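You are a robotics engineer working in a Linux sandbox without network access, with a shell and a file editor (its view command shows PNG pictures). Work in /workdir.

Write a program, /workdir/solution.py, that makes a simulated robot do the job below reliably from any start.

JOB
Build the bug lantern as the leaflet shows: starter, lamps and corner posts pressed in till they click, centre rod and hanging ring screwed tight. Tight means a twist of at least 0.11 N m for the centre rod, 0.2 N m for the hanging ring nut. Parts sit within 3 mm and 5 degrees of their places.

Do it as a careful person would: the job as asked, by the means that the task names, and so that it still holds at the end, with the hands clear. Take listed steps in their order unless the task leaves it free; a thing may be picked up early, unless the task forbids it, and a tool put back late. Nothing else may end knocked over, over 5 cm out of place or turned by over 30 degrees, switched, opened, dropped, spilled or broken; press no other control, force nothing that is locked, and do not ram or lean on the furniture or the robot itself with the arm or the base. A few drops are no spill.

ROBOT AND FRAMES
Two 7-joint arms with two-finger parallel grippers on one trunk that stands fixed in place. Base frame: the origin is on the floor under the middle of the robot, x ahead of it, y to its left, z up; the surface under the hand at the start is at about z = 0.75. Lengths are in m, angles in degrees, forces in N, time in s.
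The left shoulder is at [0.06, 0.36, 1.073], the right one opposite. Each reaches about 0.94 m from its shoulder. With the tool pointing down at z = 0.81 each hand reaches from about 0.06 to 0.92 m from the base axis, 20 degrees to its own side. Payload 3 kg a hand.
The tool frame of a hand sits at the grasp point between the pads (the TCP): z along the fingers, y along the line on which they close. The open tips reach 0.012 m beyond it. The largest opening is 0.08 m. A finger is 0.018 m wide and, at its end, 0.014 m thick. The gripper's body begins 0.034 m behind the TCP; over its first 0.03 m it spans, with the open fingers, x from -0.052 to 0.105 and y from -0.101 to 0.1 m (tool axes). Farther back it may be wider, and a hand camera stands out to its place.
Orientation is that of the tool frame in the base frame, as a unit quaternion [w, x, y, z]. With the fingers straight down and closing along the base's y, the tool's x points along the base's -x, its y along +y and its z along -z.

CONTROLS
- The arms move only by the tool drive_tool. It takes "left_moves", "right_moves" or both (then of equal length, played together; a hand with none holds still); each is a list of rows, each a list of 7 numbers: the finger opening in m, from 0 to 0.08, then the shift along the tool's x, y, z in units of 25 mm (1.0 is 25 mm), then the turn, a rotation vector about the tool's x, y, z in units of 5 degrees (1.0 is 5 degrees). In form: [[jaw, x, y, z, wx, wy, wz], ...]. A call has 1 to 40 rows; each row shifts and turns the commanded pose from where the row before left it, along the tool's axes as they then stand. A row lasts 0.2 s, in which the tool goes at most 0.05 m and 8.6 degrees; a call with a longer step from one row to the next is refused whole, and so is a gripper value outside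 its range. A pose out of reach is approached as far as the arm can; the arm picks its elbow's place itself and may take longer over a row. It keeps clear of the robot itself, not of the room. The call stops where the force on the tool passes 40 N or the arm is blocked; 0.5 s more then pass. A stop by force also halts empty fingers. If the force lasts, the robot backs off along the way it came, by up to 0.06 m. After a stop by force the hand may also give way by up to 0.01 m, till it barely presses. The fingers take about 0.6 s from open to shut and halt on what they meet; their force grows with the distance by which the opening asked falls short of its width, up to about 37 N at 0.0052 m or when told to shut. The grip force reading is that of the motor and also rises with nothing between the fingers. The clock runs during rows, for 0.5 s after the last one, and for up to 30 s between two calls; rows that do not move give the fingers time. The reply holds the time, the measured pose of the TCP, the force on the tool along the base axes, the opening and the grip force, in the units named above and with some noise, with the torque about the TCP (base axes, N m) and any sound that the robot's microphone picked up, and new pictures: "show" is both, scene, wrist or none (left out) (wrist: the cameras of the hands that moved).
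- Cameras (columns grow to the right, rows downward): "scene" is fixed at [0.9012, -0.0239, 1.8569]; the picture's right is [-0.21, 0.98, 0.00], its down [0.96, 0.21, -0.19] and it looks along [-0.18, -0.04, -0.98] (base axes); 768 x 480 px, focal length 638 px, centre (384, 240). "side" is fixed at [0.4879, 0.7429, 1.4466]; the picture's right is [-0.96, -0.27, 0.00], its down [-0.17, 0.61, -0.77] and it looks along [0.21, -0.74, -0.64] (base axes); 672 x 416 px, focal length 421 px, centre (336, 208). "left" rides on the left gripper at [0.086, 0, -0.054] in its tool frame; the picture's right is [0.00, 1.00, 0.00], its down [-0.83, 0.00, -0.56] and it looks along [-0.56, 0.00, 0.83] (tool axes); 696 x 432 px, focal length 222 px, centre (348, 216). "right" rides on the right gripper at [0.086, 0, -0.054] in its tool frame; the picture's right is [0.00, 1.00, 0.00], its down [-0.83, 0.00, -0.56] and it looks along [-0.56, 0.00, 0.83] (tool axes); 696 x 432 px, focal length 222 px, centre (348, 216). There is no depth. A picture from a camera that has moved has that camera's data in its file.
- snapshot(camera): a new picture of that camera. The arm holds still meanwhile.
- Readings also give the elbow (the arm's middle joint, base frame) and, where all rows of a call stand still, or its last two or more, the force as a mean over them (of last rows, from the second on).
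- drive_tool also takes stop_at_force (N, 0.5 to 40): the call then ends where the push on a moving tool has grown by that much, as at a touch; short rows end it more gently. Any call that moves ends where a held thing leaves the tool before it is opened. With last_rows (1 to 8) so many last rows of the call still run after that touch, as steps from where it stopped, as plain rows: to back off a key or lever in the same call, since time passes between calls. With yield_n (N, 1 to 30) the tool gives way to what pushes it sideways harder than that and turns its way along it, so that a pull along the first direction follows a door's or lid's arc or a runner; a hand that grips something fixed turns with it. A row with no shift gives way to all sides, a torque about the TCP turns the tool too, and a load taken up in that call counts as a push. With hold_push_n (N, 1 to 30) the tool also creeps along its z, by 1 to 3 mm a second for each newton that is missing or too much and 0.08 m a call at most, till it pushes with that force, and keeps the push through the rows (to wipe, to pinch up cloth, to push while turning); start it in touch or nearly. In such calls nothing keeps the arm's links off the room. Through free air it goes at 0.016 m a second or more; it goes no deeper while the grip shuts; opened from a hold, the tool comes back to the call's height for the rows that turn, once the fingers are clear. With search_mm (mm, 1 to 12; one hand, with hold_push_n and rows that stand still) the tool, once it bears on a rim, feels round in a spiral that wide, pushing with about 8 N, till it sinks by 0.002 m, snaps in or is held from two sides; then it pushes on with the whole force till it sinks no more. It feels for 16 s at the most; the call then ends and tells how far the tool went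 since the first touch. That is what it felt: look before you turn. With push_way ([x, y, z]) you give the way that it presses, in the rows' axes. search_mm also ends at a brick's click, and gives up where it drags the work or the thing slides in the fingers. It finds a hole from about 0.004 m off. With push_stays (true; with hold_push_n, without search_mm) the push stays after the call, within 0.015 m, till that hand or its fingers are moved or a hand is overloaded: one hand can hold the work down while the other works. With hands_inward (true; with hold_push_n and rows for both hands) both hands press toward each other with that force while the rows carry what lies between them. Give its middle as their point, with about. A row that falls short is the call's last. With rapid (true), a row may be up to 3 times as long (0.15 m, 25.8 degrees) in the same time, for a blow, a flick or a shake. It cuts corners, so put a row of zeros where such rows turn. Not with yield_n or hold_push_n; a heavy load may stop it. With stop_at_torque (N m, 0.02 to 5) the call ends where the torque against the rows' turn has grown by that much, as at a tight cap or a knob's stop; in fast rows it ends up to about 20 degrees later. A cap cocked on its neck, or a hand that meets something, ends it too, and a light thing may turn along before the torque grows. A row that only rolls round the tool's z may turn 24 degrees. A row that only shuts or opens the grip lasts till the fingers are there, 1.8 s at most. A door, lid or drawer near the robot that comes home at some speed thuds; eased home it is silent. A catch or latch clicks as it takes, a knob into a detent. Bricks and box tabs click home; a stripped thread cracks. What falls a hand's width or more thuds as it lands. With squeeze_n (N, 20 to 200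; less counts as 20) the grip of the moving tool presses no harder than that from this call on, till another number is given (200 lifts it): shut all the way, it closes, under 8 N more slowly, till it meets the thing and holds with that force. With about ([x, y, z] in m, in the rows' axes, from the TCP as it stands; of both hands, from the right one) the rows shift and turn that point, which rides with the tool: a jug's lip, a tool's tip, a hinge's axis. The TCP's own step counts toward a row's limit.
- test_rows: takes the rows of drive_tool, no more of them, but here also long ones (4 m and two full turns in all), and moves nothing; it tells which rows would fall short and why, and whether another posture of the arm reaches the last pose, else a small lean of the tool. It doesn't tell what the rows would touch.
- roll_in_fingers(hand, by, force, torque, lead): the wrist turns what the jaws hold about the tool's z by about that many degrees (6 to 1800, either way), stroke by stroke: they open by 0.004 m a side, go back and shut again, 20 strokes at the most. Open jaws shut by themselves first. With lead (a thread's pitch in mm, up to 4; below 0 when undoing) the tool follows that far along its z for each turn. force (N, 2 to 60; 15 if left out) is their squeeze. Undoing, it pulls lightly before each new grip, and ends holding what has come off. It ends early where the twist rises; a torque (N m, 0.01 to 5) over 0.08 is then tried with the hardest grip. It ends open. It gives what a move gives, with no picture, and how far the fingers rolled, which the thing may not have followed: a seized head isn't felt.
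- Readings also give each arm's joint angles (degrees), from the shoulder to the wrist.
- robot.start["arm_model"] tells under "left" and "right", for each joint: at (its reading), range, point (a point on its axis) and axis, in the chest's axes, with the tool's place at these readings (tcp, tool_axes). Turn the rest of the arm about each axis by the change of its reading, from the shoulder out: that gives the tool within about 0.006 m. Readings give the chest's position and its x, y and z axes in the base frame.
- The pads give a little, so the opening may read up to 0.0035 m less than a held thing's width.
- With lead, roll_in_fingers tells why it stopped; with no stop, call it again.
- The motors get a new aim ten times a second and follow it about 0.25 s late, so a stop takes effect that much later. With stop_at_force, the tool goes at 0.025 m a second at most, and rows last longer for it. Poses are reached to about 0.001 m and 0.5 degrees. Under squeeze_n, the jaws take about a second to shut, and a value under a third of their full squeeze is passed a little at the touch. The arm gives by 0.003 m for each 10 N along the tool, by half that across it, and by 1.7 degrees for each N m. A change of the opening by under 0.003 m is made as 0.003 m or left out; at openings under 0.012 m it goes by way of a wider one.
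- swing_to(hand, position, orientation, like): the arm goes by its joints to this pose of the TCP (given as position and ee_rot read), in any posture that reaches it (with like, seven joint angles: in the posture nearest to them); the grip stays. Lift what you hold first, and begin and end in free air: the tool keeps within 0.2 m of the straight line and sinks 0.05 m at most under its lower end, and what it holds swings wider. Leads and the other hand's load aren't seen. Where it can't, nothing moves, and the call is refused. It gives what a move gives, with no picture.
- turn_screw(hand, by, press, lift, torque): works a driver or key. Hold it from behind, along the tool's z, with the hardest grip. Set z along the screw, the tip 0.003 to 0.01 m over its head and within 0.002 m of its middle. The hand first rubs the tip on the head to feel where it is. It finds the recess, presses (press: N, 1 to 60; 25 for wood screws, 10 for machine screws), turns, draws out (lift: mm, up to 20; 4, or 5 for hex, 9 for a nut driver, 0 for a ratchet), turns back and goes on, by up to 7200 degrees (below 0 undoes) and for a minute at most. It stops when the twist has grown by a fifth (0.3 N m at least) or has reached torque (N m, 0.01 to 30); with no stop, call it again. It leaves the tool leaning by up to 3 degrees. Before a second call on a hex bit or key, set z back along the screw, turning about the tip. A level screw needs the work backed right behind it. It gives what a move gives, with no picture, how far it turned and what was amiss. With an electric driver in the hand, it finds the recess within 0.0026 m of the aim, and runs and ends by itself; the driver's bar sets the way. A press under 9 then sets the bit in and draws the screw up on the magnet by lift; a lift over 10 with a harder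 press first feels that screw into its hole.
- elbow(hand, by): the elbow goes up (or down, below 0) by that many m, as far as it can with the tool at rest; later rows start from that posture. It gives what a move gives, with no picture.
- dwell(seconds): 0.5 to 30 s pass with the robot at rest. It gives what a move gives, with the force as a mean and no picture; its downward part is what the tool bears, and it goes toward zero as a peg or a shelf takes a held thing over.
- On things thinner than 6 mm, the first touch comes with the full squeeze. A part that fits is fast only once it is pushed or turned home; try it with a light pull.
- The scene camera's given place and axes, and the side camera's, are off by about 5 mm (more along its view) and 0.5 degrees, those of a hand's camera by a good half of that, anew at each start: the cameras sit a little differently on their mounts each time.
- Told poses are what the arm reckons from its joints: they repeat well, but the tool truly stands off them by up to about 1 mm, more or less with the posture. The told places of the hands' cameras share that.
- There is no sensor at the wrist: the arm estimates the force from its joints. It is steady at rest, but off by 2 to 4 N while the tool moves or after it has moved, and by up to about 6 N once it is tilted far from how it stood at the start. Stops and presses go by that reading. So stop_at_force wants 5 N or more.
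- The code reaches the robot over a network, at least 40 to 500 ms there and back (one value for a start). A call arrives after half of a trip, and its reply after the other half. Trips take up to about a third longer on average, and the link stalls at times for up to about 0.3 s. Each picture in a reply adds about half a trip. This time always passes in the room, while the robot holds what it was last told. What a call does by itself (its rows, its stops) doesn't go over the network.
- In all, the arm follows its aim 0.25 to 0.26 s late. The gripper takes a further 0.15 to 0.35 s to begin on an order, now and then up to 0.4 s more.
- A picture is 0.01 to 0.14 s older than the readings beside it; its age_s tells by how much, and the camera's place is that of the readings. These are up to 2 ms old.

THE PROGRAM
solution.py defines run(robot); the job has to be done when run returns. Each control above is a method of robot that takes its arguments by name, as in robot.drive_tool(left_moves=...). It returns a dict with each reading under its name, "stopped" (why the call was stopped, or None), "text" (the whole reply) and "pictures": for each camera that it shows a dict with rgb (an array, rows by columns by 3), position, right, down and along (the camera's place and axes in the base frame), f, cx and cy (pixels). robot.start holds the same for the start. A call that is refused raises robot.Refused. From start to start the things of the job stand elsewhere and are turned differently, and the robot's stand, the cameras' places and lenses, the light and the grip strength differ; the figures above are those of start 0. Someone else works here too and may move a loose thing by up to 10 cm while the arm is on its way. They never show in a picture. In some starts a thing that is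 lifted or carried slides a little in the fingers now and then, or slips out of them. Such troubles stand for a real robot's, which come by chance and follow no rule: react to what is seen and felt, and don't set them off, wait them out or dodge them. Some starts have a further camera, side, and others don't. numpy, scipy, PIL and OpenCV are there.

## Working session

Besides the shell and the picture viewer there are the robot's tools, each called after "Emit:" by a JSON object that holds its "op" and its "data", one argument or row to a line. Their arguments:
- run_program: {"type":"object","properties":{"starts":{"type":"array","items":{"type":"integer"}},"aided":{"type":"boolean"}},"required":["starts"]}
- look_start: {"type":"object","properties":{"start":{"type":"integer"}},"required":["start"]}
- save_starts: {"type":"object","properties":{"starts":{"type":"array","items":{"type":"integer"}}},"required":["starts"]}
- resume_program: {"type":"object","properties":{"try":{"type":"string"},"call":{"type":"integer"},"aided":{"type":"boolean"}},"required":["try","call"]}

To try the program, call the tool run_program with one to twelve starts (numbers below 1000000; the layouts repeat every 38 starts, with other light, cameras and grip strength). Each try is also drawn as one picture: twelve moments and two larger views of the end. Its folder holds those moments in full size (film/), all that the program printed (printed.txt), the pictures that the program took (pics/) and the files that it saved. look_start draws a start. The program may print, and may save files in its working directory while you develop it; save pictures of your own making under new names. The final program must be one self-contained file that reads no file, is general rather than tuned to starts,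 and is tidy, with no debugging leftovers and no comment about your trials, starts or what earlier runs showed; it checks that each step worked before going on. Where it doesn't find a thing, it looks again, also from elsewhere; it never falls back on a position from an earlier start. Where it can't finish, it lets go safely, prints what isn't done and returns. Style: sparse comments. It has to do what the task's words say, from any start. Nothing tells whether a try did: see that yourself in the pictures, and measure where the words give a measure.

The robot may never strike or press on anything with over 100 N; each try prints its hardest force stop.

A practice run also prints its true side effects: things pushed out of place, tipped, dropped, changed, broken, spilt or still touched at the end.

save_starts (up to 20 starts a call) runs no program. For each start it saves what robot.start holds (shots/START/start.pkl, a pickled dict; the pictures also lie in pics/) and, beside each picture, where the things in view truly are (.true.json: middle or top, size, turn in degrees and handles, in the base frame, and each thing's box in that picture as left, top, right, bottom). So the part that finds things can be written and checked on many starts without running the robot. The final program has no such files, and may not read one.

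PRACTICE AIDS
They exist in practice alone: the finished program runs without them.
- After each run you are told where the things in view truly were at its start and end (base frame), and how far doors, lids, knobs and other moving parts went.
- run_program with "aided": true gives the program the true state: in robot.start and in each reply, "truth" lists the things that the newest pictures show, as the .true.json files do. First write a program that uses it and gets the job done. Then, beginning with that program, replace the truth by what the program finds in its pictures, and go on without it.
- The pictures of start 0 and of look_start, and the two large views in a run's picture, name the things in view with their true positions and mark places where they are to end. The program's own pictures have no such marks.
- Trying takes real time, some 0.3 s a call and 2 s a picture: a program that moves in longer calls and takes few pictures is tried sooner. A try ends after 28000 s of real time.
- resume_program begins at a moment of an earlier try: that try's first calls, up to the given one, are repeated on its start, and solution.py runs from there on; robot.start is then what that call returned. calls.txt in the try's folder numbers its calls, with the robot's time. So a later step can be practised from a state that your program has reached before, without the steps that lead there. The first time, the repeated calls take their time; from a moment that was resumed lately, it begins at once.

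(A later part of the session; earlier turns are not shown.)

View /workdir/tmp/m0.jpg

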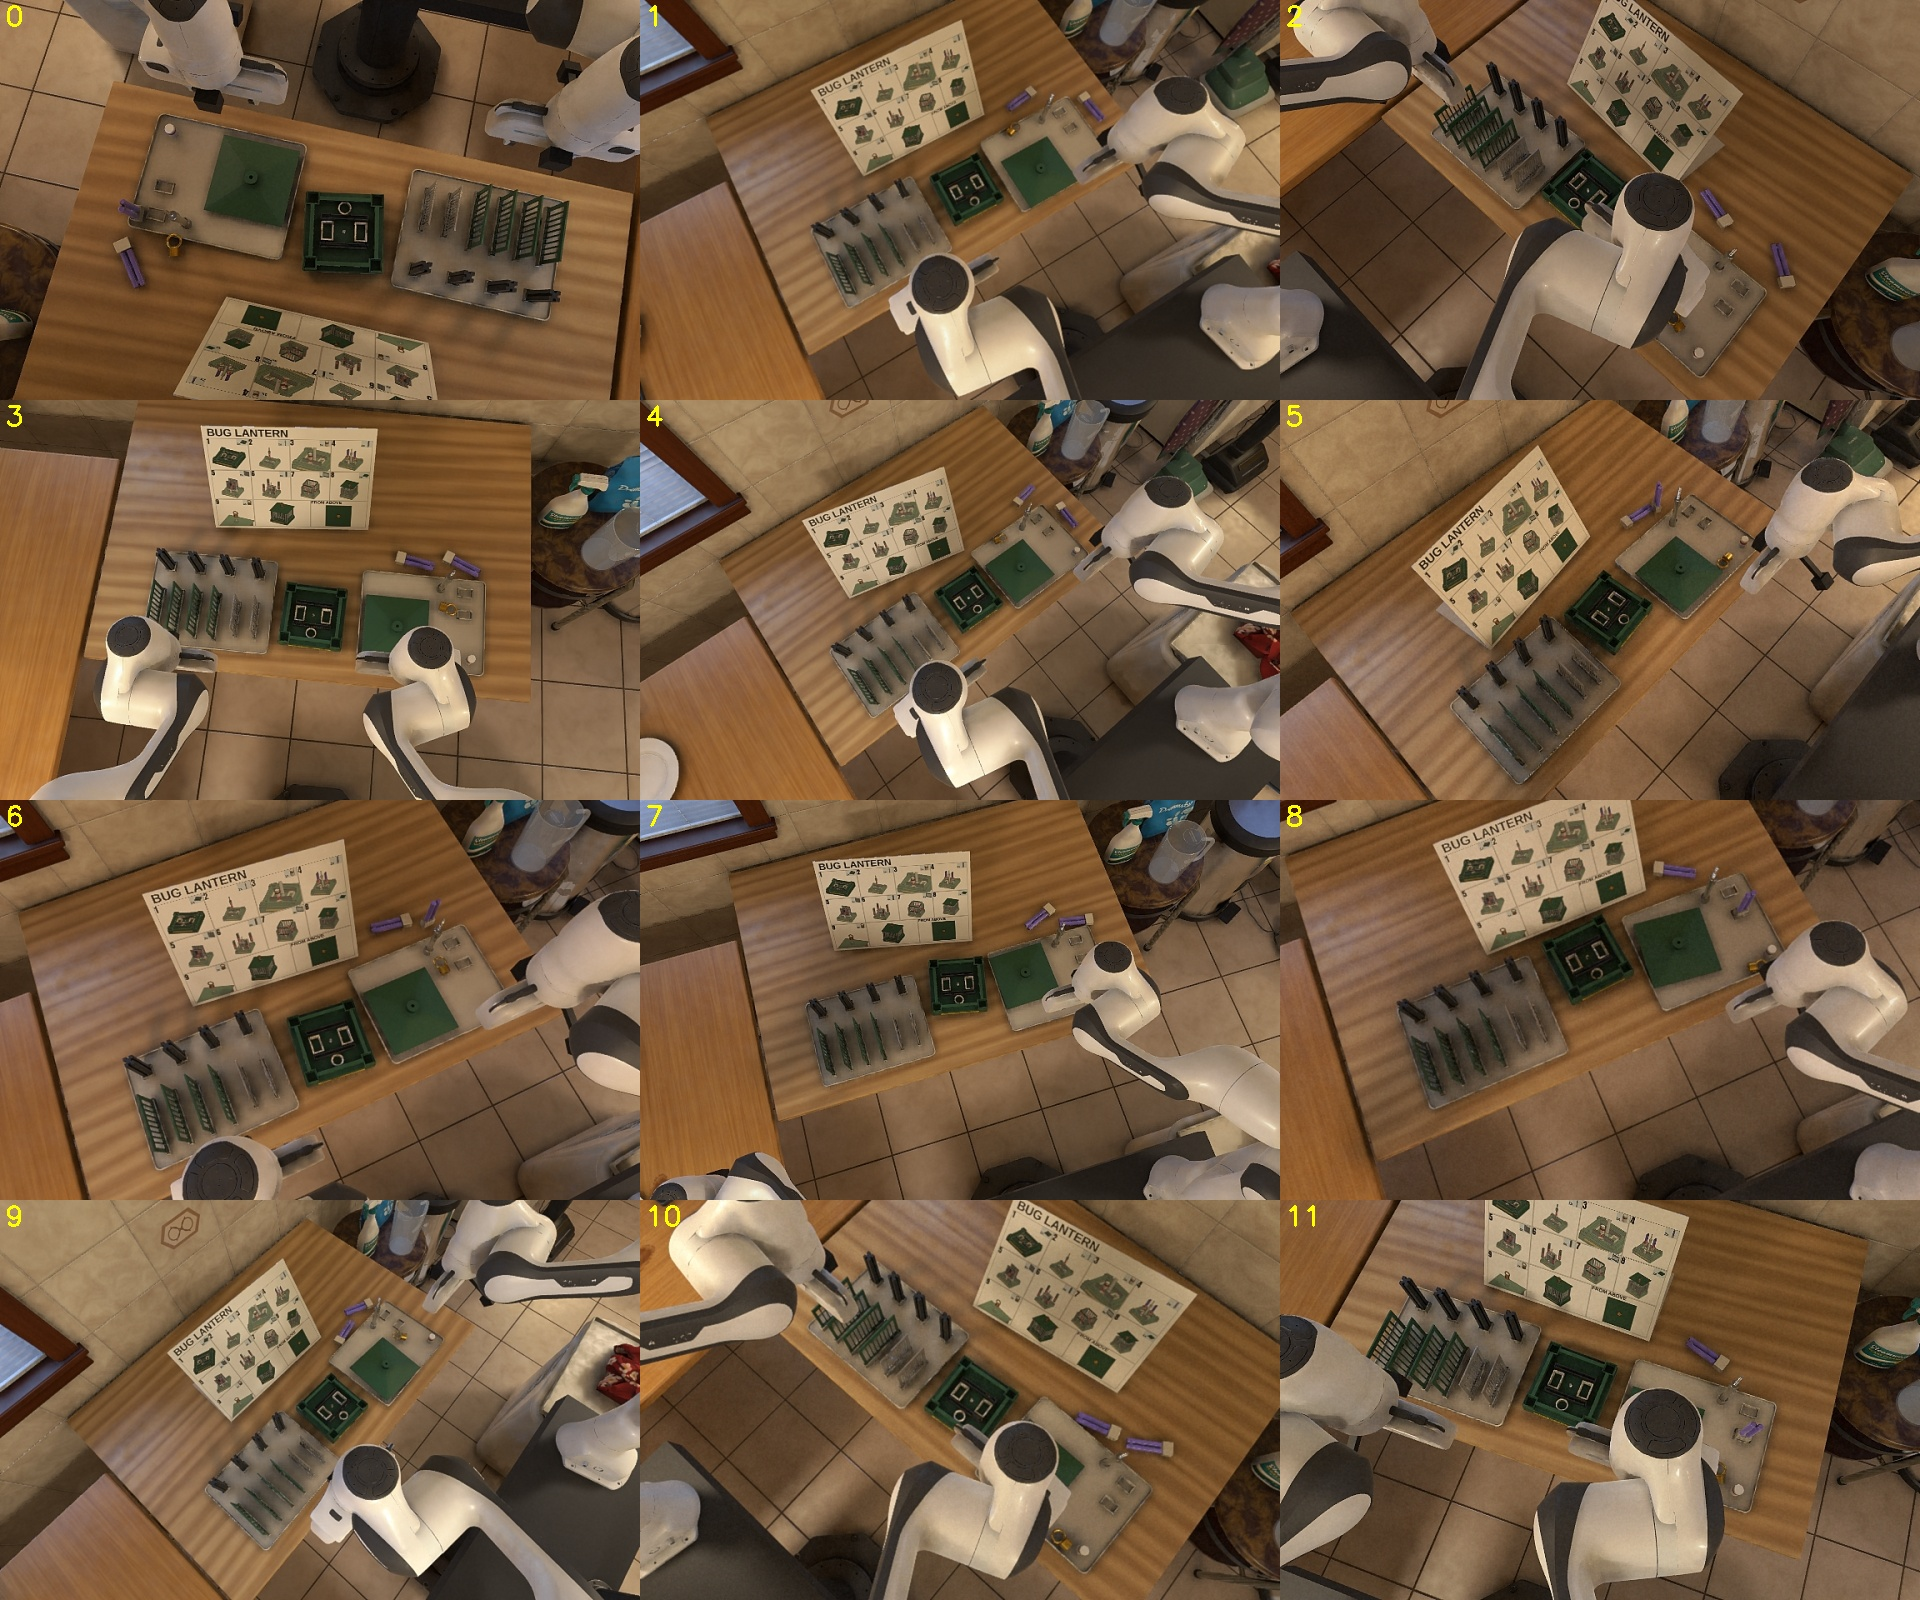

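```bash
cd /workdir; cat > tmp/truth.py <<'E'
import json,glob,pickle
def truth(s):
    T={};seen=[]
    for f in sorted(glob.glob(f'/workdir/shots/{s}/pics/*.true.json')):
        for t in json.load(open(f))['things']:
            k=(t['name'],tuple(t['centre']))
            if k not in seen:
                seen.append(k);T.setdefault(t['name'],[]).append(t)
    return T
if __name__=='__main__':
  for s in range(40):
    T=truth(s)
    f=lambda t:'%.3f,%.3f,%.3f/%d/%d'%(*t['centre'],t['yaw'],t['tilt'])
    g=lambda t:'%.3f,%.3f/%d'%(*t['centre'][:2],t['yaw'])
    print(s,'B',g(T['bug lantern base'][0]),'G',g(min(T['wire grid'],key=lambda t:t['centre'][1])),'R',g(T['lantern roof'][0]),'S',f(T['lamp starter'][0]),'rod',g(T['centre rod'][0]),'L',*[f(t) for t in T['violet lamp']])
E
python3 tmp/truth.py
```

```text
0 B 0.753,-0.001/-80 G 0.668,0.154/0 R 0.685,-0.212/0 S 0.620,-0.405,0.771/0/0 rod 0.805,-0.325/0 L 0.909,-0.415,0.758/38/92 0.807,-0.427,0.806/-85/0
1 B 0.716,0.095/-92 G 0.668,0.254/0 R 0.657,-0.124/90 S 0.610,-0.302,0.771/0/0 rod 0.795,-0.223/0 L 0.890,-0.207,0.758/97/92 0.756,-0.387,0.758/-175/92
2 B 0.732,0.065/-91 G 0.668,0.204/0 R 0.678,-0.172/0 S 0.612,-0.365,0.771/0/0 rod 0.797,-0.286/0 L 0.902,-0.394,0.758/48/92 0.916,-0.192,0.758/70/92
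3 B 0.693,0.056/-91 G 0.668,0.204/0 R 0.685,-0.162/0 S 0.620,-0.355,0.771/0/0 rod 0.805,-0.275/0 L 0.874,-0.203,0.758/-99/92 0.879,-0.329,0.758/-112/92
4 B 0.756,-0.008/-92 G 0.718,0.154/0 R 0.735,-0.212/0 S 0.670,-0.405,0.771/0/0 rod 0.855,-0.325/0 L 0.796,-0.487,0.758/175/92 0.952,-0.419,0.758/-78/92
5 B 0.736,0.157/-83 G 0.668,0.304/0 R 0.685,-0.062/0 S 0.620,-0.255,0.771/0/0 rod 0.805,-0.175/0 L 0.895,-0.124,0.758/-97/92 0.878,-0.185,0.802/-117/0
6 B 0.688,0.095/-96 G 0.668,0.254/0 R 0.685,-0.112/0 S 0.620,-0.305,0.771/0/0 rod 0.805,-0.225/0 L 0.878,-0.263,0.802/-175/0 0.911,-0.175,0.758/80/92
7 B 0.760,0.048/-102 G 0.668,0.204/0 R 0.737,-0.153/-178 S 0.620,-0.355,0.771/0/0 rod 0.805,-0.275/0 L 0.862,-0.363,0.758/79/92 0.905,-0.259,0.758/113/92
8 B 0.767,0.042/-86 G 0.668,0.204/0 R 0.713,-0.167/-8 S 0.613,-0.360,0.771/-1/0 rod 0.800,-0.284/-1 L 0.733,-0.348,0.806/-1/0 0.899,-0.250,0.758/-121/92
9 B 0.716,0.057/-93 G 0.668,0.204/0 R 0.674,-0.169/175 S 0.620,-0.355,0.771/0/0 rod 0.805,-0.275/0 L 0.893,-0.302,0.758/65/92 0.864,-0.191,0.758/-80/92
10 B 0.706,0.001/-85 G 0.668,0.154/0 R 0.681,-0.210/-2 S 0.609,-0.401,0.771/-2/0 rod 0.797,-0.327/-2 L 0.861,-0.261,0.758/105/92 0.900,-0.383,0.758/122/92
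11 B 0.717,0.051/-92 G 0.668,0.204/0 R 0.685,-0.162/0 S 0.620,-0.355,0.771/0/0 rod 0.805,-0.275/0 L 0.740,-0.340,0.806/0/0 0.901,-0.213,0.758/71/92
12 B 0.721,0.101/-91 G 0.668,0.254/0 R 0.685,-0.112/0 S 0.620,-0.305,0.771/0/0 rod 0.805,-0.225/0 L 0.900,-0.156,0.758/156/92 0.886,-0.295,0.758/-111/92
13 B 0.756,-0.013/-93 G 0.718,0.154/0 R 0.731,-0.217/1 S 0.669,-0.411,0.771/1/0 rod 0.853,-0.328/1 L 0.900,-0.455,0.758/-105/92 0.913,-0.297,0.758/-103/92
14 B 0.710,0.099/-172 G 0.668,0.254/0 R 0.685,-0.112/0 S 0.620,-0.305,0.771/0/0 rod 0.805,-0.225/0 L 0.904,-0.235,0.758/-103/92 0.866,-0.345,0.758/-144/92
15 B 0.711,0.098/-89 G 0.668,0.254/0 R 0.677,-0.101/0 S 0.612,-0.294,0.771/0/0 rod 0.797,-0.214/0 L 0.905,-0.283,0.758/-116/92 0.746,-0.365,0.758/-179/92
16 B 0.732,0.097/-89 G 0.668,0.254/0 R 0.685,-0.112/0 S 0.620,-0.305,0.771/0/0 rod 0.805,-0.225/0 L 0.740,-0.290,0.806/0/0 0.900,-0.207,0.758/-115/92
17 B 0.763,0.093/-94 G 0.668,0.254/0 R 0.685,-0.112/0 S 0.620,-0.305,0.771/0/0 rod 0.805,-0.225/0 L 0.909,-0.237,0.758/108/92 0.870,-0.384,0.758/162/92
18 B 0.736,0.055/-95 G 0.668,0.204/0 R 0.677,-0.158/2 S 0.618,-0.353,0.771/2/0 rod 0.800,-0.267/2 L 0.902,-0.355,0.758/-166/92 0.904,-0.227,0.758/-86/92
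19 B 0.728,-0.011/-90 G 0.668,0.154/0 R 0.673,-0.221/1 S 0.613,-0.416,0.771/1/0 rod 0.796,-0.331/1 L 0.732,-0.398,0.806/1/0 0.882,-0.251,0.758/72/92
20 B 0.740,0.107/-94 G 0.689,0.253/2 R 0.673,-0.125/3 S 0.617,-0.321,0.771/3/0 rod 0.798,-0.233/3 L 0.904,-0.326,0.758/42/92 0.903,-0.154,0.758/-150/92
21 B 0.754,0.047/97 G 0.679,0.203/-1 R 0.685,-0.162/0 S 0.620,-0.355,0.771/0/0 rod 0.805,-0.275/0 L 0.908,-0.396,0.758/-106/92 0.874,-0.182,0.758/92/92
22 B 0.727,-0.010/85 G 0.718,0.154/0 R 0.729,-0.218/0 S 0.666,-0.411,0.771/0/0 rod 0.850,-0.330/0 L 0.815,-0.388,0.806/101/0 0.926,-0.458,0.758/29/92
23 B 0.734,-0.048/-86 G 0.668,0.104/0 R 0.685,-0.262/0 S 0.620,-0.455,0.771/0/0 rod 0.805,-0.375/0 L 0.915,-0.297,0.758/81/92 0.901,-0.409,0.758/-159/92
24 B 0.689,0.053/-85 G 0.668,0.204/0 R 0.685,-0.162/0 S 0.620,-0.355,0.771/0/0 rod 0.805,-0.275/0 L 0.756,-0.415,0.758/-177/92 0.915,-0.233,0.758/-72/92
25 B 0.712,0.099/-92 G 0.668,0.254/0 R 0.667,-0.119/4 S 0.616,-0.316,0.771/4/0 rod 0.795,-0.223/4 L 0.913,-0.193,0.758/-30/92 0.776,-0.363,0.758/3/92
26 B 0.732,0.011/177 G 0.668,0.154/0 R 0.678,-0.213/1 S 0.616,-0.407,0.771/1/0 rod 0.799,-0.325/1 L 0.916,-0.439,0.758/-80/92 0.795,-0.390,0.806/1/0
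27 B 0.693,-0.004/-81 G 0.668,0.154/0 R 0.685,-0.212/0 S 0.620,-0.405,0.771/0/0 rod 0.805,-0.325/0 L 0.874,-0.292,0.802/94/0 0.909,-0.395,0.758/102/92
28 B 0.729,0.000/-168 G 0.718,0.154/0 R 0.732,-0.225/0 S 0.669,-0.418,0.771/0/0 rod 0.853,-0.337/0 L 0.925,-0.290,0.758/87/92 0.957,-0.405,0.802/54/0
29 B 0.818,0.100/-89 G 0.718,0.254/0 R 0.724,-0.102/1 S 0.662,-0.296,0.771/1/0 rod 0.846,-0.213/1 L 0.834,-0.382,0.758/0/92 0.946,-0.350,0.758/-93/92
30 B 0.771,0.097/-91 G 0.668,0.254/0 R 0.677,-0.112/5 S 0.628,-0.310,0.771/5/0 rod 0.806,-0.215/5 L 0.895,-0.343,0.758/31/92 0.890,-0.168,0.758/83/92
31 B 0.717,0.058/100 G 0.668,0.204/0 R 0.685,-0.162/0 S 0.620,-0.355,0.771/0/0 rod 0.805,-0.275/0 L 0.895,-0.197,0.758/-134/92 0.797,-0.381,0.806/-82/0
32 B 0.702,0.044/-97 G 0.668,0.204/0 R 0.675,-0.171/2 S 0.617,-0.367,0.771/2/0 rod 0.799,-0.280/2 L 0.912,-0.300,0.758/81/92 0.767,-0.344,0.806/-37/0
33 B 0.723,0.055/-89 G 0.668,0.204/0 R 0.686,-0.153/1 S 0.625,-0.347,0.771/1/0 rod 0.808,-0.263/1 L 0.745,-0.330,0.806/1/0 0.917,-0.367,0.758/16/92
34 B 0.763,0.049/-94 G 0.668,0.204/0 R 0.685,-0.162/0 S 0.620,-0.355,0.771/0/0 rod 0.805,-0.275/0 L 0.904,-0.226,0.758/71/92 0.865,-0.375,0.758/86/92
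35 B 0.686,0.046/-175 G 0.668,0.204/0 R 0.685,-0.162/0 S 0.620,-0.355,0.771/0/0 rod 0.805,-0.275/0 L 0.709,-0.441,0.758/174/92 0.898,-0.245,0.758/-106/92
36 B 0.718,0.006/-83 G 0.668,0.154/0 R 0.685,-0.212/0 S 0.620,-0.405,0.771/0/0 rod 0.805,-0.325/0 L 0.728,-0.423,0.806/82/0 0.802,-0.426,0.806/-1/0
37 B 0.713,0.050/79 G 0.668,0.204/0 R 0.685,-0.162/0 S 0.620,-0.355,0.771/0/0 rod 0.805,-0.275/0 L 0.786,-0.380,0.806/99/0 0.897,-0.326,0.758/-134/92
38 B 0.753,-0.001/-80 G 0.668,0.154/0 R 0.685,-0.212/0 S 0.620,-0.405,0.771/0/0 rod 0.805,-0.325/0 L 0.909,-0.415,0.758/38/92 0.807,-0.427,0.806/-85/0
39 B 0.716,0.094/-92 G 0.668,0.254/0 R 0.657,-0.124/90 S 0.610,-0.303,0.771/0/0 rod 0.795,-0.223/0 L 0.890,-0.207,0.758/97/92 0.755,-0.387,0.758/-175/92
```

View /workdir/tmp/m24.jpg

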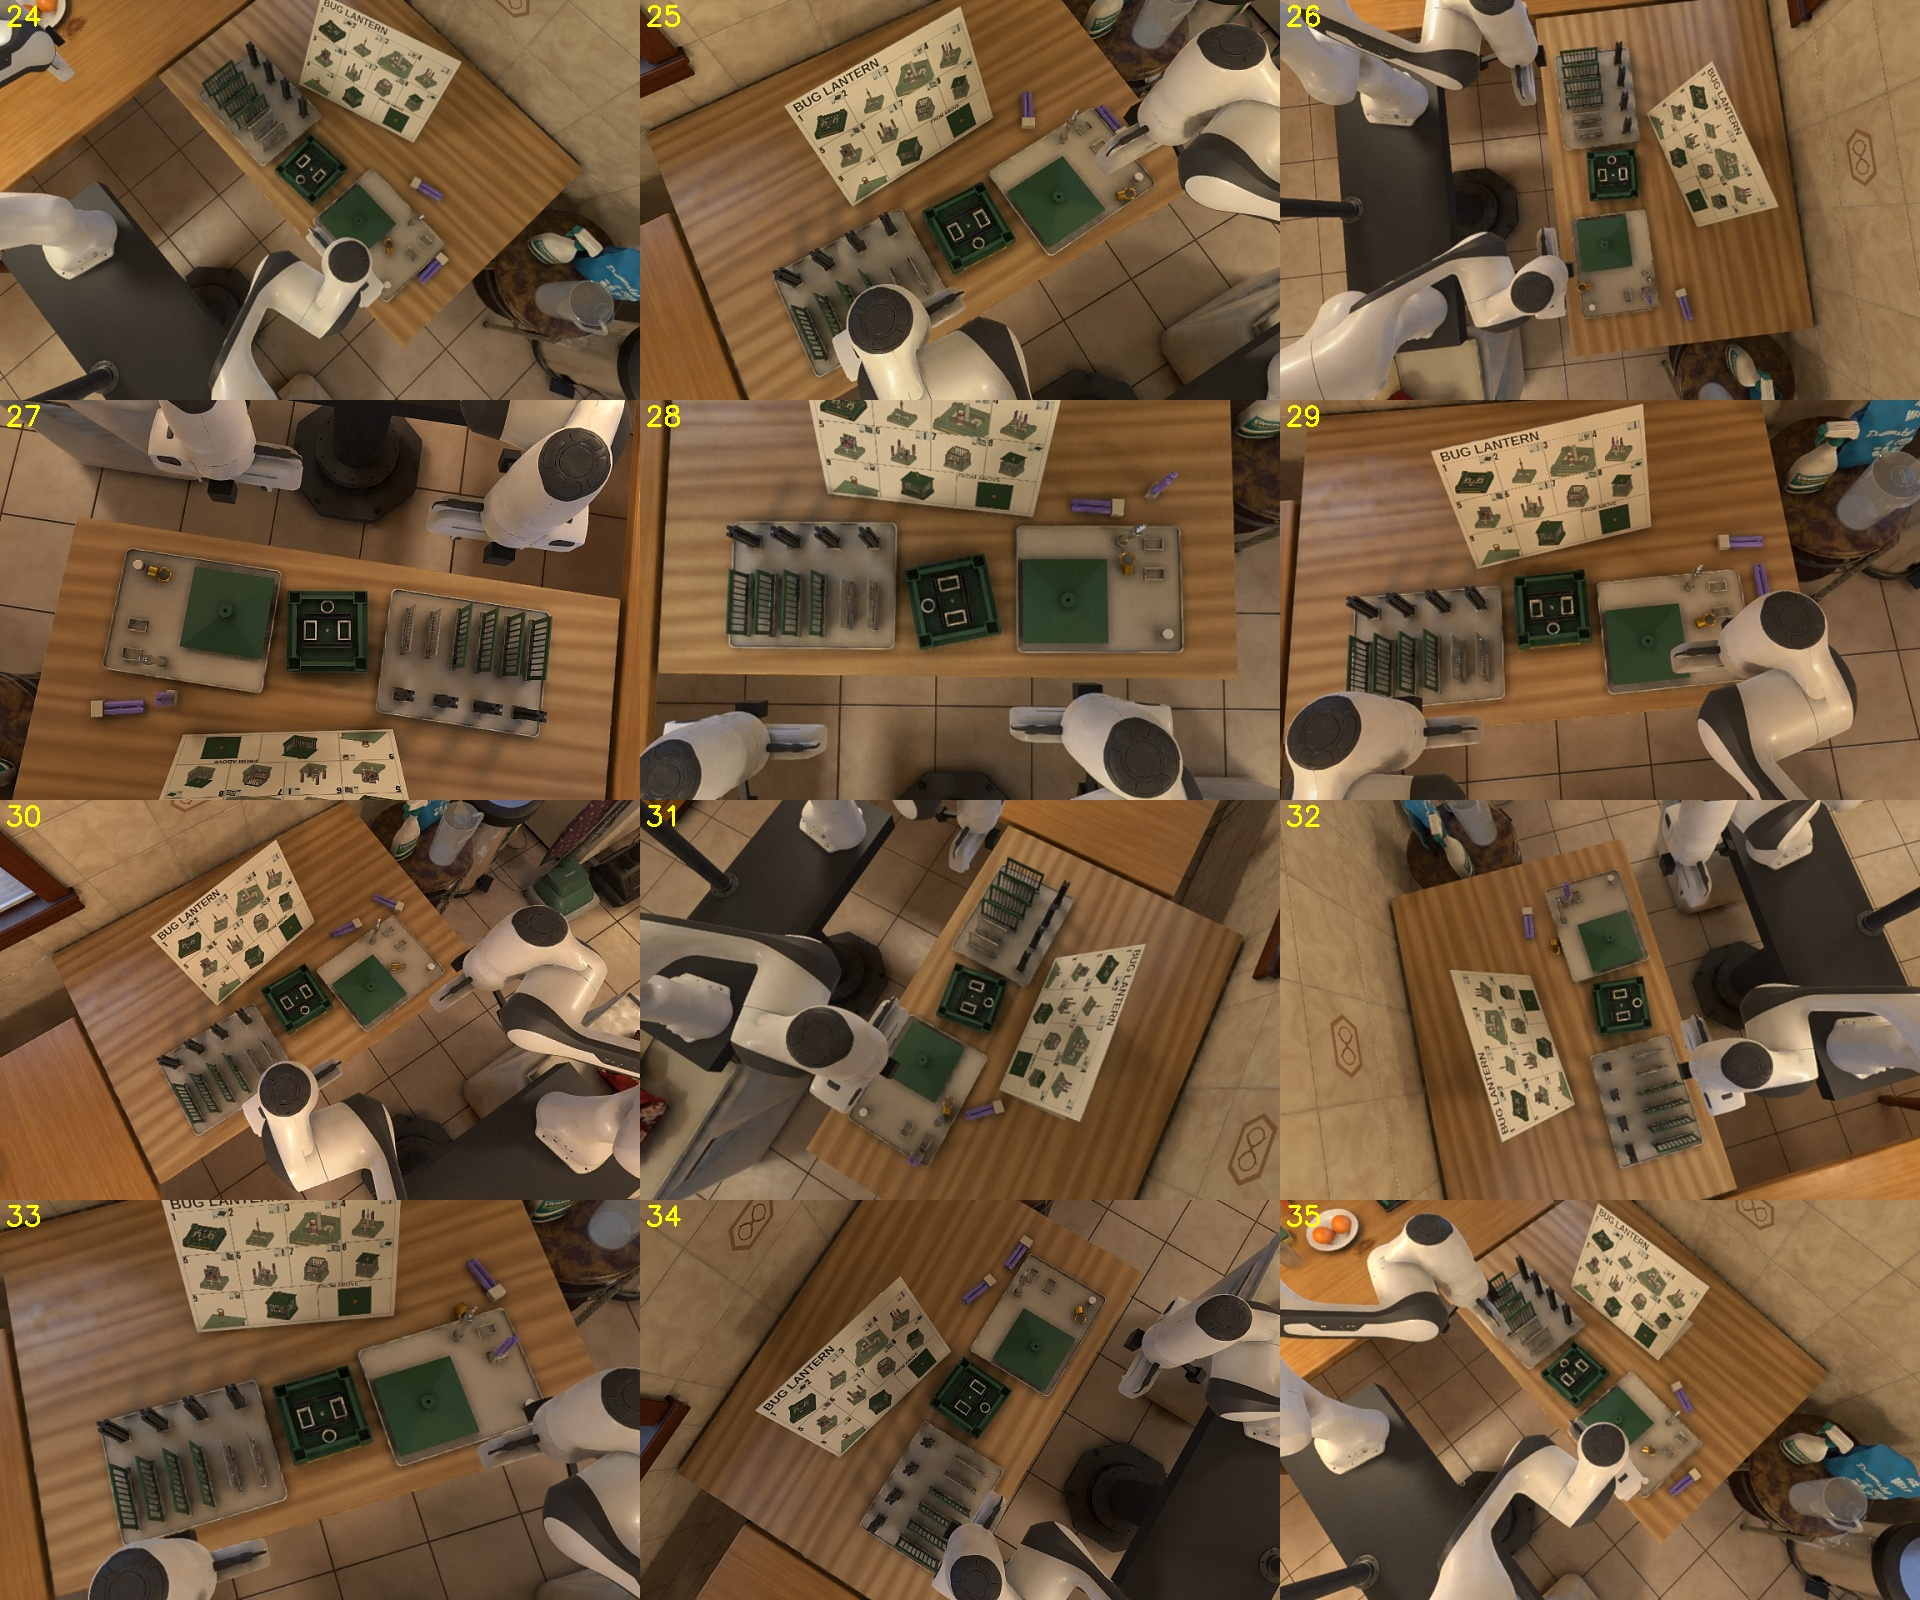

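Emit:
{"op": "look_start", "data": {
  "start": 3
}}

```text
time_s: 0.0
left_position: [0.5065, 0.3293, 1.0217]
left_ee_rot: [0.001, 0.001, 1.0, 0.003]
left_wrist_force: [0.0, 0.0, 0.0]
left_torque: [0.0, 0.0, 0.0]
left_finger_gap: 0.0801
left_grasp_force: 0.0
left_joint angles: [-0.9, -13.7, 4.8, 141.6, 1.1, 52.0, 3.0]
left_elbow: [0.0649, 0.353, 1.399]
right_position: [0.5327, -0.1478, 1.0377]
right_ee_rot: [0.0, 0.001, 1.0, 0.0]
right_wrist_force: [0.0, 0.0, 0.0]
right_torque: [0.0, 0.0, 0.0]
right_finger_gap: 0.0801
right_grasp_force: 0.1
right_joint angles: [19.7, -2.9, 4.5, 127.1, 0.3, 55.7, 24.0]
right_elbow: [0.1198, -0.3319, 1.393]
chest position: [0.0001, -0.0001, 1.073]
chest axes: [[1.0, -0.0004, 0.0], [0.0004, 1.0, 0.0], [0.0, 0.0, 1.0]]
pictures: runs/003_start3/pics/000_scene.png, runs/003_start3/pics/000_right.png, runs/003_start3/pics/000_left.png, runs/003_start3/pics/000_side.png
```

```bash
cd /workdir; cat > tmp/lib0.py <<'E'
import numpy as np, cv2, pickle, json
from scipy.spatial.transform import Rotation as Rot
def Rq(q): return Rot.from_quat([q[1],q[2],q[3],q[0]]).as_matrix()
def Rz(d): return Rot.from_euler('z',d,degrees=True).as_matrix()
def Ry(d): return Rot.from_euler('y',d,degrees=True).as_matrix()
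def Rx(d): return Rot.from_euler('x',d,degrees=True).as_matrix()
DOWN=np.diag([-1.,1,-1])
class Bot:
    def __init__(s,robot):
        s.r=robot; s.last=robot.start; s.jaw={'left':0.08,'right':0.08}; s.n=0
    def pose(s,h): return np.array(s.last[h+'_position']),Rq(s.last[h+'_ee_rot'])
    def rows(s,h,p,R,jaw=None,step=0.045,ang=8.0):
        p0,R0=s.pose(h)
        if jaw is not None: s.jaw[h]=jaw
        rv=Rot.from_matrix(R0.T@R).as_rotvec()
        n=max(1,int(np.ceil(max(np.linalg.norm(p-p0)/step,np.degrees(np.linalg.norm(rv))/ang))))
        out=[];Rc=R0
        for i in range(n):
            d=Rc.T@(p-p0)/n
            out.append([s.jaw[h],*(d/0.025),*(np.degrees(rv)/n/5)])
            Rc=Rc@Rot.from_rotvec(rv/n).as_matrix()
        return [[float(v) for v in r] for r in out]
    def go(s,h,p,R=None,jaw=None,step=0.045,ang=8.0,quiet=False,**k):
        p=np.array(p,float)
        if R is None: R=s.pose(h)[1]
        rows=s.rows(h,p,R,jaw,step,ang)
        for i in range(0,len(rows),40):
            s.last=s.r.drive_tool(**{h+'_moves':rows[i:i+40]},**k)
            if s.last['stopped']: break
        if not quiet: s.rep(h,p,R)
        return s.last
    def rep(s,h,p=None,R=None):
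        q,Q=s.pose(h)
        e='' if p is None else 'err %s %.2f'%(np.round((q-p)*1000,1),np.degrees(Rot.from_matrix(Q.T@R).magnitude()))
        print('t%.1f'%s.last['time_s'],h,q,e,'F',s.last[h+'_wrist_force'],'T',s.last[h+'_torque'],'gap',s.last[h+'_finger_gap'],s.last[h+'_grasp_force'],'J',s.last[h+'_joint angles'],'stop',s.last['stopped'],[ (k,v) for k,v in s.last.items() if 'sound' in k or 'hear' in k])
    def snap(s,c):
        r=s.r.snapshot(camera=c)
        return r['pictures'][c]
E
cat tmp/lib0.py > solution.py; cat >> solution.py <<'E'
def run(robot):
    b=Bot(robot)
    print([a for a in dir(robot) if not a.startswith('_')])
    h='left'
    b.go(h,[0.7,0.2,1.05],DOWN)
    print(b.last['text']); print(b.last.keys())
    b.go(h,[0.85,0.15,1.0],DOWN)
    r=robot.snapshot(camera='left'); print(r.keys(), r['text'])
    for y in (0.24,0.15,0.06,-0.02):
        b.go(h,[0.90,y,0.98],Ry(-10)@DOWN); b.snap(h)
    for y in (0.0,0.1,0.22):
        b.go(h,[0.97,y,1.0],Ry(-10)@DOWN); b.snap(h)
    b.go(h,[0.8,0.2,1.0],DOWN)
    b.snap('scene')
E
```

```text
(no output)
```

```bash
cd /workdir; python3 - <<'E'
import pickle,numpy as np,cv2
d=pickle.load(open('shots/3/start.pkl','rb'))
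P=d['pictures']
def ray(p,u,v):
    r=p['along']+p['right']*(u-p['cx'])/p['f']+p['down']*(v-p['cy'])/p['f'];return p['position'],r/np.linalg.norm(r)
ims=[cv2.resize(P[c]['rgb'][:,:,::-1],(768,480)) for c in ('scene','side','left','right')]
cv2.imwrite('tmp/a.png',np.vstack([np.hstack(ims[:2]),np.hstack(ims[2:])]))
for u,v in [(216*1.2,128*1.2),(369*1.2,129*1.2)]:
    o,r=ray(P['scene'],u,v);print(o+r*(0.755-o[2])/r[2])
E
```

```text
[0.91635532 0.36012612 0.755     ]
[ 0.95531941 -0.06236553  0.755     ]
```

View /workdir/tmp/a.png

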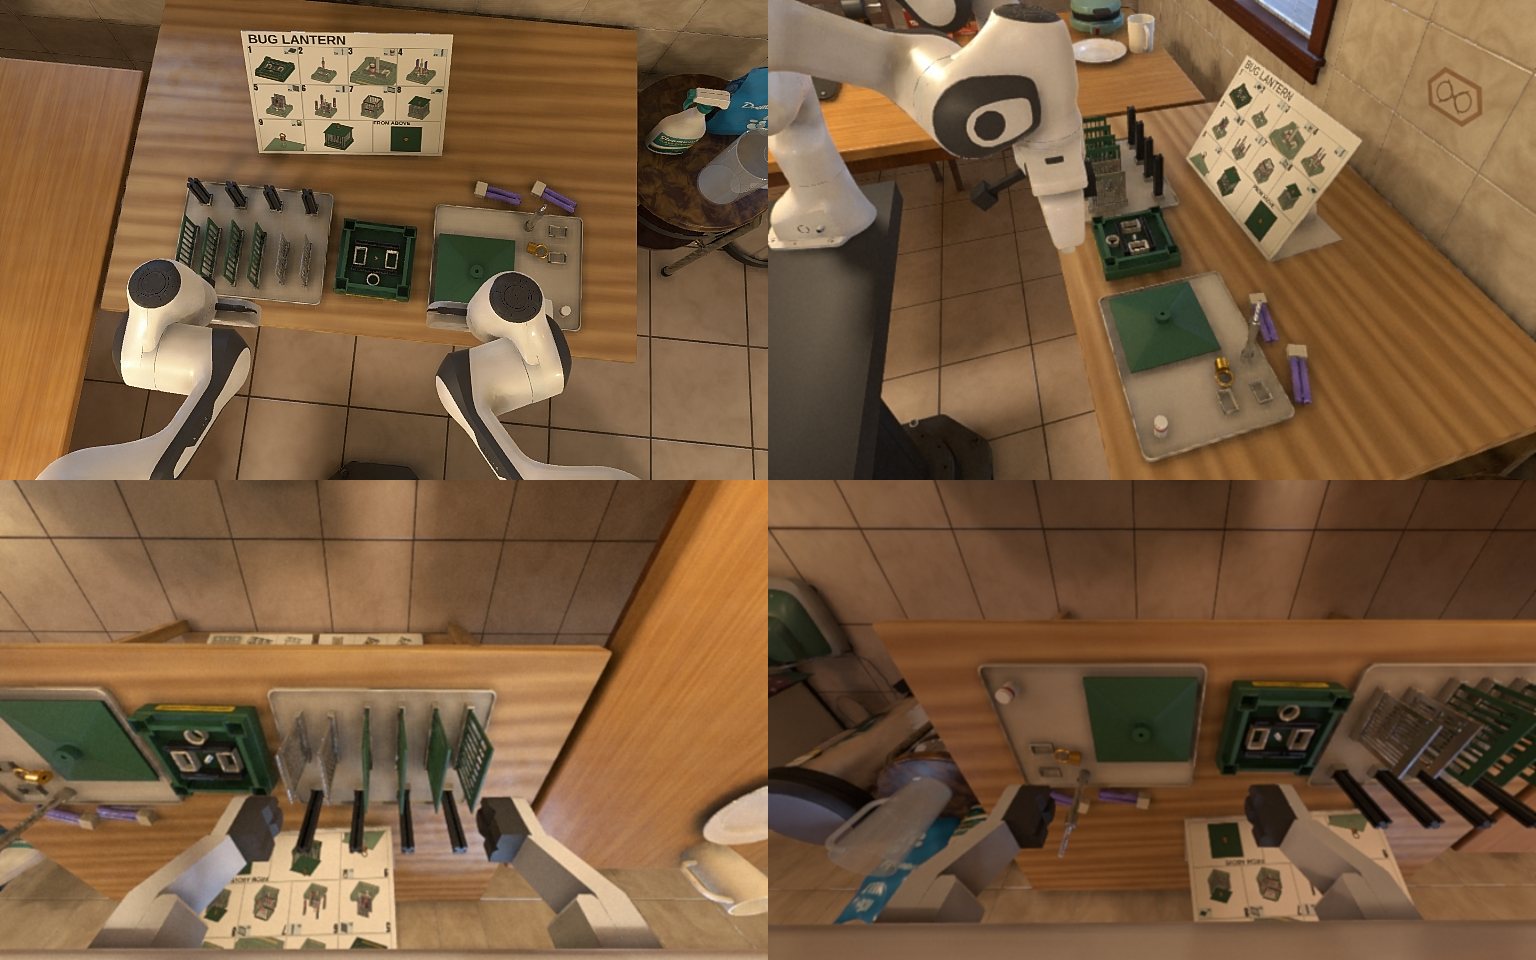

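```bash
cd /workdir; cat > tmp/c.py <<'E'
import pickle,numpy as np
exec(open('tmp/lib0.py').read())
np.set_printoptions(precision=3,suppress=True,linewidth=200)
for s in range(40):
    d=pickle.load(open(f'shots/{s}/start.pkl','rb'))
    P=d['pictures'];o=[s]
    for h in ('left','right'):
        R=Rq(d[h+'_ee_rot']);p=np.array(d[h+'_position']);c=P[h]
        if h=='left': o+=[R.T@(c['position']-p),R.T@c['along'],c['f'],c['rgb'].shape[:2]]
        else: o+=[c['f']]
    print(*o,'| sc',P['scene']['position'],P['scene']['f'],P['scene']['rgb'].shape[:2],'side' in P,d['chest position'][2])
E
python3 tmp/c.py
```

```text
0 [ 0.086 -0.001 -0.054] [-0.562 -0.     0.827] 222.4 (432, 696) 222.4 | sc [ 0.901 -0.024  1.857] 637.9 (480, 768) True 1.0727
1 [ 0.085 -0.    -0.053] [-0.563 -0.     0.826] 222.4 (432, 696) 222.4 | sc [0.452 0.279 1.822] 450.9 (480, 768) True 1.0729
2 [ 0.086 -0.    -0.054] [-0.564 -0.     0.826] 222.4 (432, 696) 222.4 | sc [ 0.403 -0.259  1.816] 554.0 (480, 768) True 1.073
3 [ 0.087  0.001 -0.054] [-0.562  0.     0.827] 222.4 (432, 696) 222.4 | sc [0.366 0.016 2.178] 659.4 (480, 768) True 1.073
4 [ 0.086  0.001 -0.054] [-0.563 -0.001  0.826] 222.4 (432, 696) 222.4 | sc [0.508 0.228 1.823] 408.9 (480, 768) True 1.0731
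5 [ 0.087 -0.    -0.054] [-0.564 -0.003  0.826] 222.4 (432, 696) 222.4 | sc [0.374 0.543 1.888] 578.8 (480, 768) True 1.073
6 [ 0.086  0.    -0.054] [-0.561  0.001  0.828] 222.4 (432, 696) 222.4 | sc [0.454 0.232 1.793] 555.3 (480, 768) True 1.0731
7 [ 0.087  0.001 -0.054] [-0.563 -0.001  0.826] 222.4 (432, 696) 222.4 | sc [0.275 0.193 2.319] 659.4 (480, 768) True 1.0729
8 [ 0.086  0.    -0.054] [-0.564  0.001  0.826] 222.4 (432, 696) 222.4 | sc [0.364 0.179 1.945] 637.1 (480, 768) True 1.0729
9 [ 0.086  0.001 -0.054] [-0.562 -0.     0.827] 222.4 (432, 696) 222.4 | sc [0.494 0.361 1.786] 410.4 (480, 768) True 1.073
10 [ 0.087 -0.    -0.054] [-0.562  0.     0.827] 222.4 (432, 696) 222.4 | sc [ 0.464 -0.17   1.833] 555.5 (480, 768) True 1.0728
11 [ 0.086  0.    -0.055] [-0.563 -0.     0.827] 222.4 (432, 696) 222.4 | sc [ 0.429 -0.11   1.78 ] 574.7 (480, 768) True 1.0729
12 [ 0.086 -0.    -0.054] [-0.562 -0.001  0.827] 222.4 (432, 696) 222.4 | sc [0.347 0.211 1.962] 644.4 (480, 768) True 1.073
13 [ 0.086  0.    -0.054] [-0.562  0.001  0.827] 222.4 (432, 696) 222.4 | sc [0.652 0.234 1.853] 396.2 (480, 768) True 1.073
14 [ 0.087  0.    -0.054] [-0.564  0.     0.826] 222.4 (432, 696) 222.4 | sc [ 0.364 -0.335  2.254] 659.4 (480, 768) True 1.0729
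15 [ 0.087 -0.001 -0.054] [-0.563  0.001  0.827] 222.4 (432, 696) 222.4 | sc [0.853 0.182 1.848] 544.0 (480, 768) True 1.0731
16 [ 0.086  0.001 -0.055] [-0.562 -0.     0.827] 222.4 (432, 696) 222.4 | sc [0.429 0.521 1.902] 506.9 (480, 768) True 1.073
17 [ 0.087  0.    -0.054] [-0.563  0.001  0.826] 222.4 (432, 696) 222.4 | sc [ 0.498 -0.261  1.826] 539.2 (480, 768) True 1.0729
18 [ 0.086 -0.001 -0.054] [-0.562  0.     0.827] 222.4 (432, 696) 222.4 | sc [0.49  0.015 1.848] 659.4 (480, 768) True 1.073
19 [ 0.086  0.    -0.052] [-0.563  0.002  0.826] 222.4 (432, 696) 222.4 | sc [ 0.532 -0.141  1.861] 497.9 (480, 768) True 1.0728
20 [ 0.087 -0.    -0.054] [-0.563  0.001  0.827] 222.4 (432, 696) 222.4 | sc [0.456 0.142 1.852] 659.4 (480, 768) True 1.0731
21 [ 0.086 -0.    -0.055] [-0.562  0.     0.827] 222.4 (432, 696) 222.4 | sc [0.389 0.199 1.841] 614.9 (480, 768) True 1.0727
22 [ 0.086  0.001 -0.054] [-0.563 -0.001  0.826] 222.4 (432, 696) 222.4 | sc [ 0.416 -0.179  1.976] 659.4 (480, 768) True 1.0731
23 [ 0.086  0.    -0.054] [-0.563 -0.001  0.826] 222.4 (432, 696) 222.4 | sc [ 0.485 -0.341  1.767] 498.6 (480, 768) True 1.0729
24 [ 0.086 -0.    -0.055] [-0.564 -0.001  0.826] 222.4 (432, 696) 222.4 | sc [ 0.486 -0.214  1.992] 484.1 (480, 768) True 1.0729
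25 [ 0.087  0.    -0.054] [-0.562  0.001  0.827] 222.4 (432, 696) 222.4 | sc [0.477 0.259 1.816] 553.9 (480, 768) True 1.0729
26 [ 0.087 -0.    -0.054] [-0.562  0.     0.827] 222.4 (432, 696) 222.4 | sc [ 0.675 -0.133  1.898] 408.8 (480, 768) True 1.073
27 [ 0.086  0.    -0.054] [-0.563  0.     0.826] 222.4 (432, 696) 222.4 | sc [ 0.794 -0.     1.883] 659.4 (480, 768) True 1.073
28 [ 0.087 -0.    -0.054] [-0.564  0.     0.826] 222.4 (432, 696) 222.4 | sc [ 0.642 -0.018  1.857] 658.4 (480, 768) True 1.0728
29 [ 0.086 -0.    -0.054] [-0.563  0.     0.826] 222.4 (432, 696) 222.4 | sc [0.518 0.022 1.877] 614.7 (480, 768) True 1.073
30 [ 0.087  0.001 -0.054] [-0.564  0.     0.826] 222.4 (432, 696) 222.4 | sc [0.467 0.216 1.842] 433.4 (480, 768) True 1.0731
31 [ 0.086 -0.001 -0.054] [-0.564  0.001  0.826] 222.4 (432, 696) 222.4 | sc [ 0.826 -0.181  1.795] 439.2 (480, 768) True 1.073
32 [ 0.087 -0.    -0.054] [-0.561  0.     0.828] 222.4 (432, 696) 222.4 | sc [0.81  0.201 1.841] 422.1 (480, 768) True 1.0731
33 [ 0.087 -0.    -0.054] [-0.562 -0.001  0.827] 222.4 (432, 696) 222.4 | sc [0.49  0.118 1.852] 659.4 (480, 768) True 1.0731
34 [ 0.086 -0.001 -0.054] [-0.564 -0.001  0.826] 222.4 (432, 696) 222.4 | sc [0.726 0.164 1.879] 489.3 (480, 768) True 1.073
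35 [ 0.086  0.    -0.054] [-0.561 -0.003  0.828] 222.4 (432, 696) 222.4 | sc [ 0.497 -0.3    1.829] 406.6 (480, 768) True 1.0731
36 [ 0.087  0.    -0.055] [-0.562 -0.002  0.827] 222.4 (432, 696) 222.4 | sc [ 0.353 -0.362  2.145] 607.5 (480, 768) True 1.0731
37 [ 0.086  0.    -0.055] [-0.561  0.001  0.828] 222.4 (432, 696) 222.4 | sc [0.334 0.389 1.92 ] 541.7 (480, 768) True 1.073
38 [ 0.086  0.    -0.054] [-0.562 -0.     0.827] 222.4 (432, 696) 222.4 | sc [ 0.429 -0.232  1.937] 659.4 (480, 768) True 1.0732
39 [ 0.086  0.001 -0.054] [-0.562 -0.001  0.827] 222.4 (432, 696) 222.4 | sc [0.467 0.242 1.834] 474.2 (480, 768) True 1.073
```

```bash
cd /workdir; cat > tmp/geo.py <<'E'
import pickle,numpy as np,cv2
np.set_printoptions(precision=4,suppress=True,linewidth=200)
def ray(p,u,v):
    r=np.array(p['along'])+np.array(p['right'])*(u-p['cx'])/p['f']+np.array(p['down'])*(v-p['cy'])/p['f'];return np.array(p['position']),r/np.linalg.norm(r)
def tri(obs):
    A=np.zeros((3,3));b=np.zeros(3)
    for p,u,v in obs:
        o,r=ray(p,u,v);M=np.eye(3)-np.outer(r,r);A+=M;b+=M@o
    return np.linalg.solve(A,b)
def onz(p,u,v,z):
    o,r=ray(p,u,v);return o+r*(z-o[2])/r[2]
def proj(p,X):
    d=np.asarray(X)-np.array(p['position']);z=d@np.array(p['along'])
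    return np.stack([p['cx']+p['f']*(d@np.array(p['right']))/z,p['cy']+p['f']*(d@np.array(p['down']))/z],-1)
E
python3 - <<'E'
exec(open('/workdir/tmp/geo.py').read())
d=pickle.load(open('/workdir/shots/3/start.pkl','rb'));P=d['pictures']
k=P['side']['rgb'].shape[1]/768; k2=P['side']['rgb'].shape[0]/480
for a,b in [((240,31),(479,55)),((453,35),(594,135)),((259,153),(418,158)),((443,155),(503,262))]:
    print(tri([(P['scene'],*a),(P['side'],b[0]*k,b[1]*k2)]))
E
```

```text
[1.0678 0.3727 1.0183]
[ 1.0975 -0.0489  1.0287]
[0.9162 0.3601 0.758 ]
[ 0.9566 -0.0632  0.7535]
```

```bash
cd /workdir; cat tmp/lib0.py > solution.py; cat >> solution.py <<'E'
def run(robot):
    b=Bot(robot)
    print([a for a in dir(robot) if not a.startswith('_')])
    BL=np.array([0.9162,0.3601,0.756]);BR=np.array([0.9566,-0.0632,0.756]);TL=np.array([1.06,0.3727,1.022])
    ex=BR-BL;ey=TL-BL
    n=np.cross(ex,ey);n/=np.linalg.norm(n)
    h='left'
    b.go(h,[0.7,0.2,1.08],DOWN)
    print(b.last['text']); print(b.last.keys())
    R=Rz(5.5)@Ry(-27)@DOWN
    b.go(h,[0.85,0.25,1.08],R)
    for v,us,d in ((0.74,(0.14,0.38,0.62,0.86),0.15),(0.44,(0.86,0.62,0.38,0.14),0.15),(0.18,(0.5,0.85),0.2)):
      for u in us:
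        c=BL+u*ex+v*ey+n*d
        b.go(h,c+R@np.array([-0.086,0,0.054])+[0,0,0.02+(0.03 if v<0.2 else 0)],R); b.snap(h)
    b.go(h,[0.85,0.1,1.05],R)
    b.go(h,[0.6,0.3,1.05],DOWN)
    r=robot.snapshot(camera='scene'); print(r.keys(), r['text'])
E
```

```text
(no output)
```

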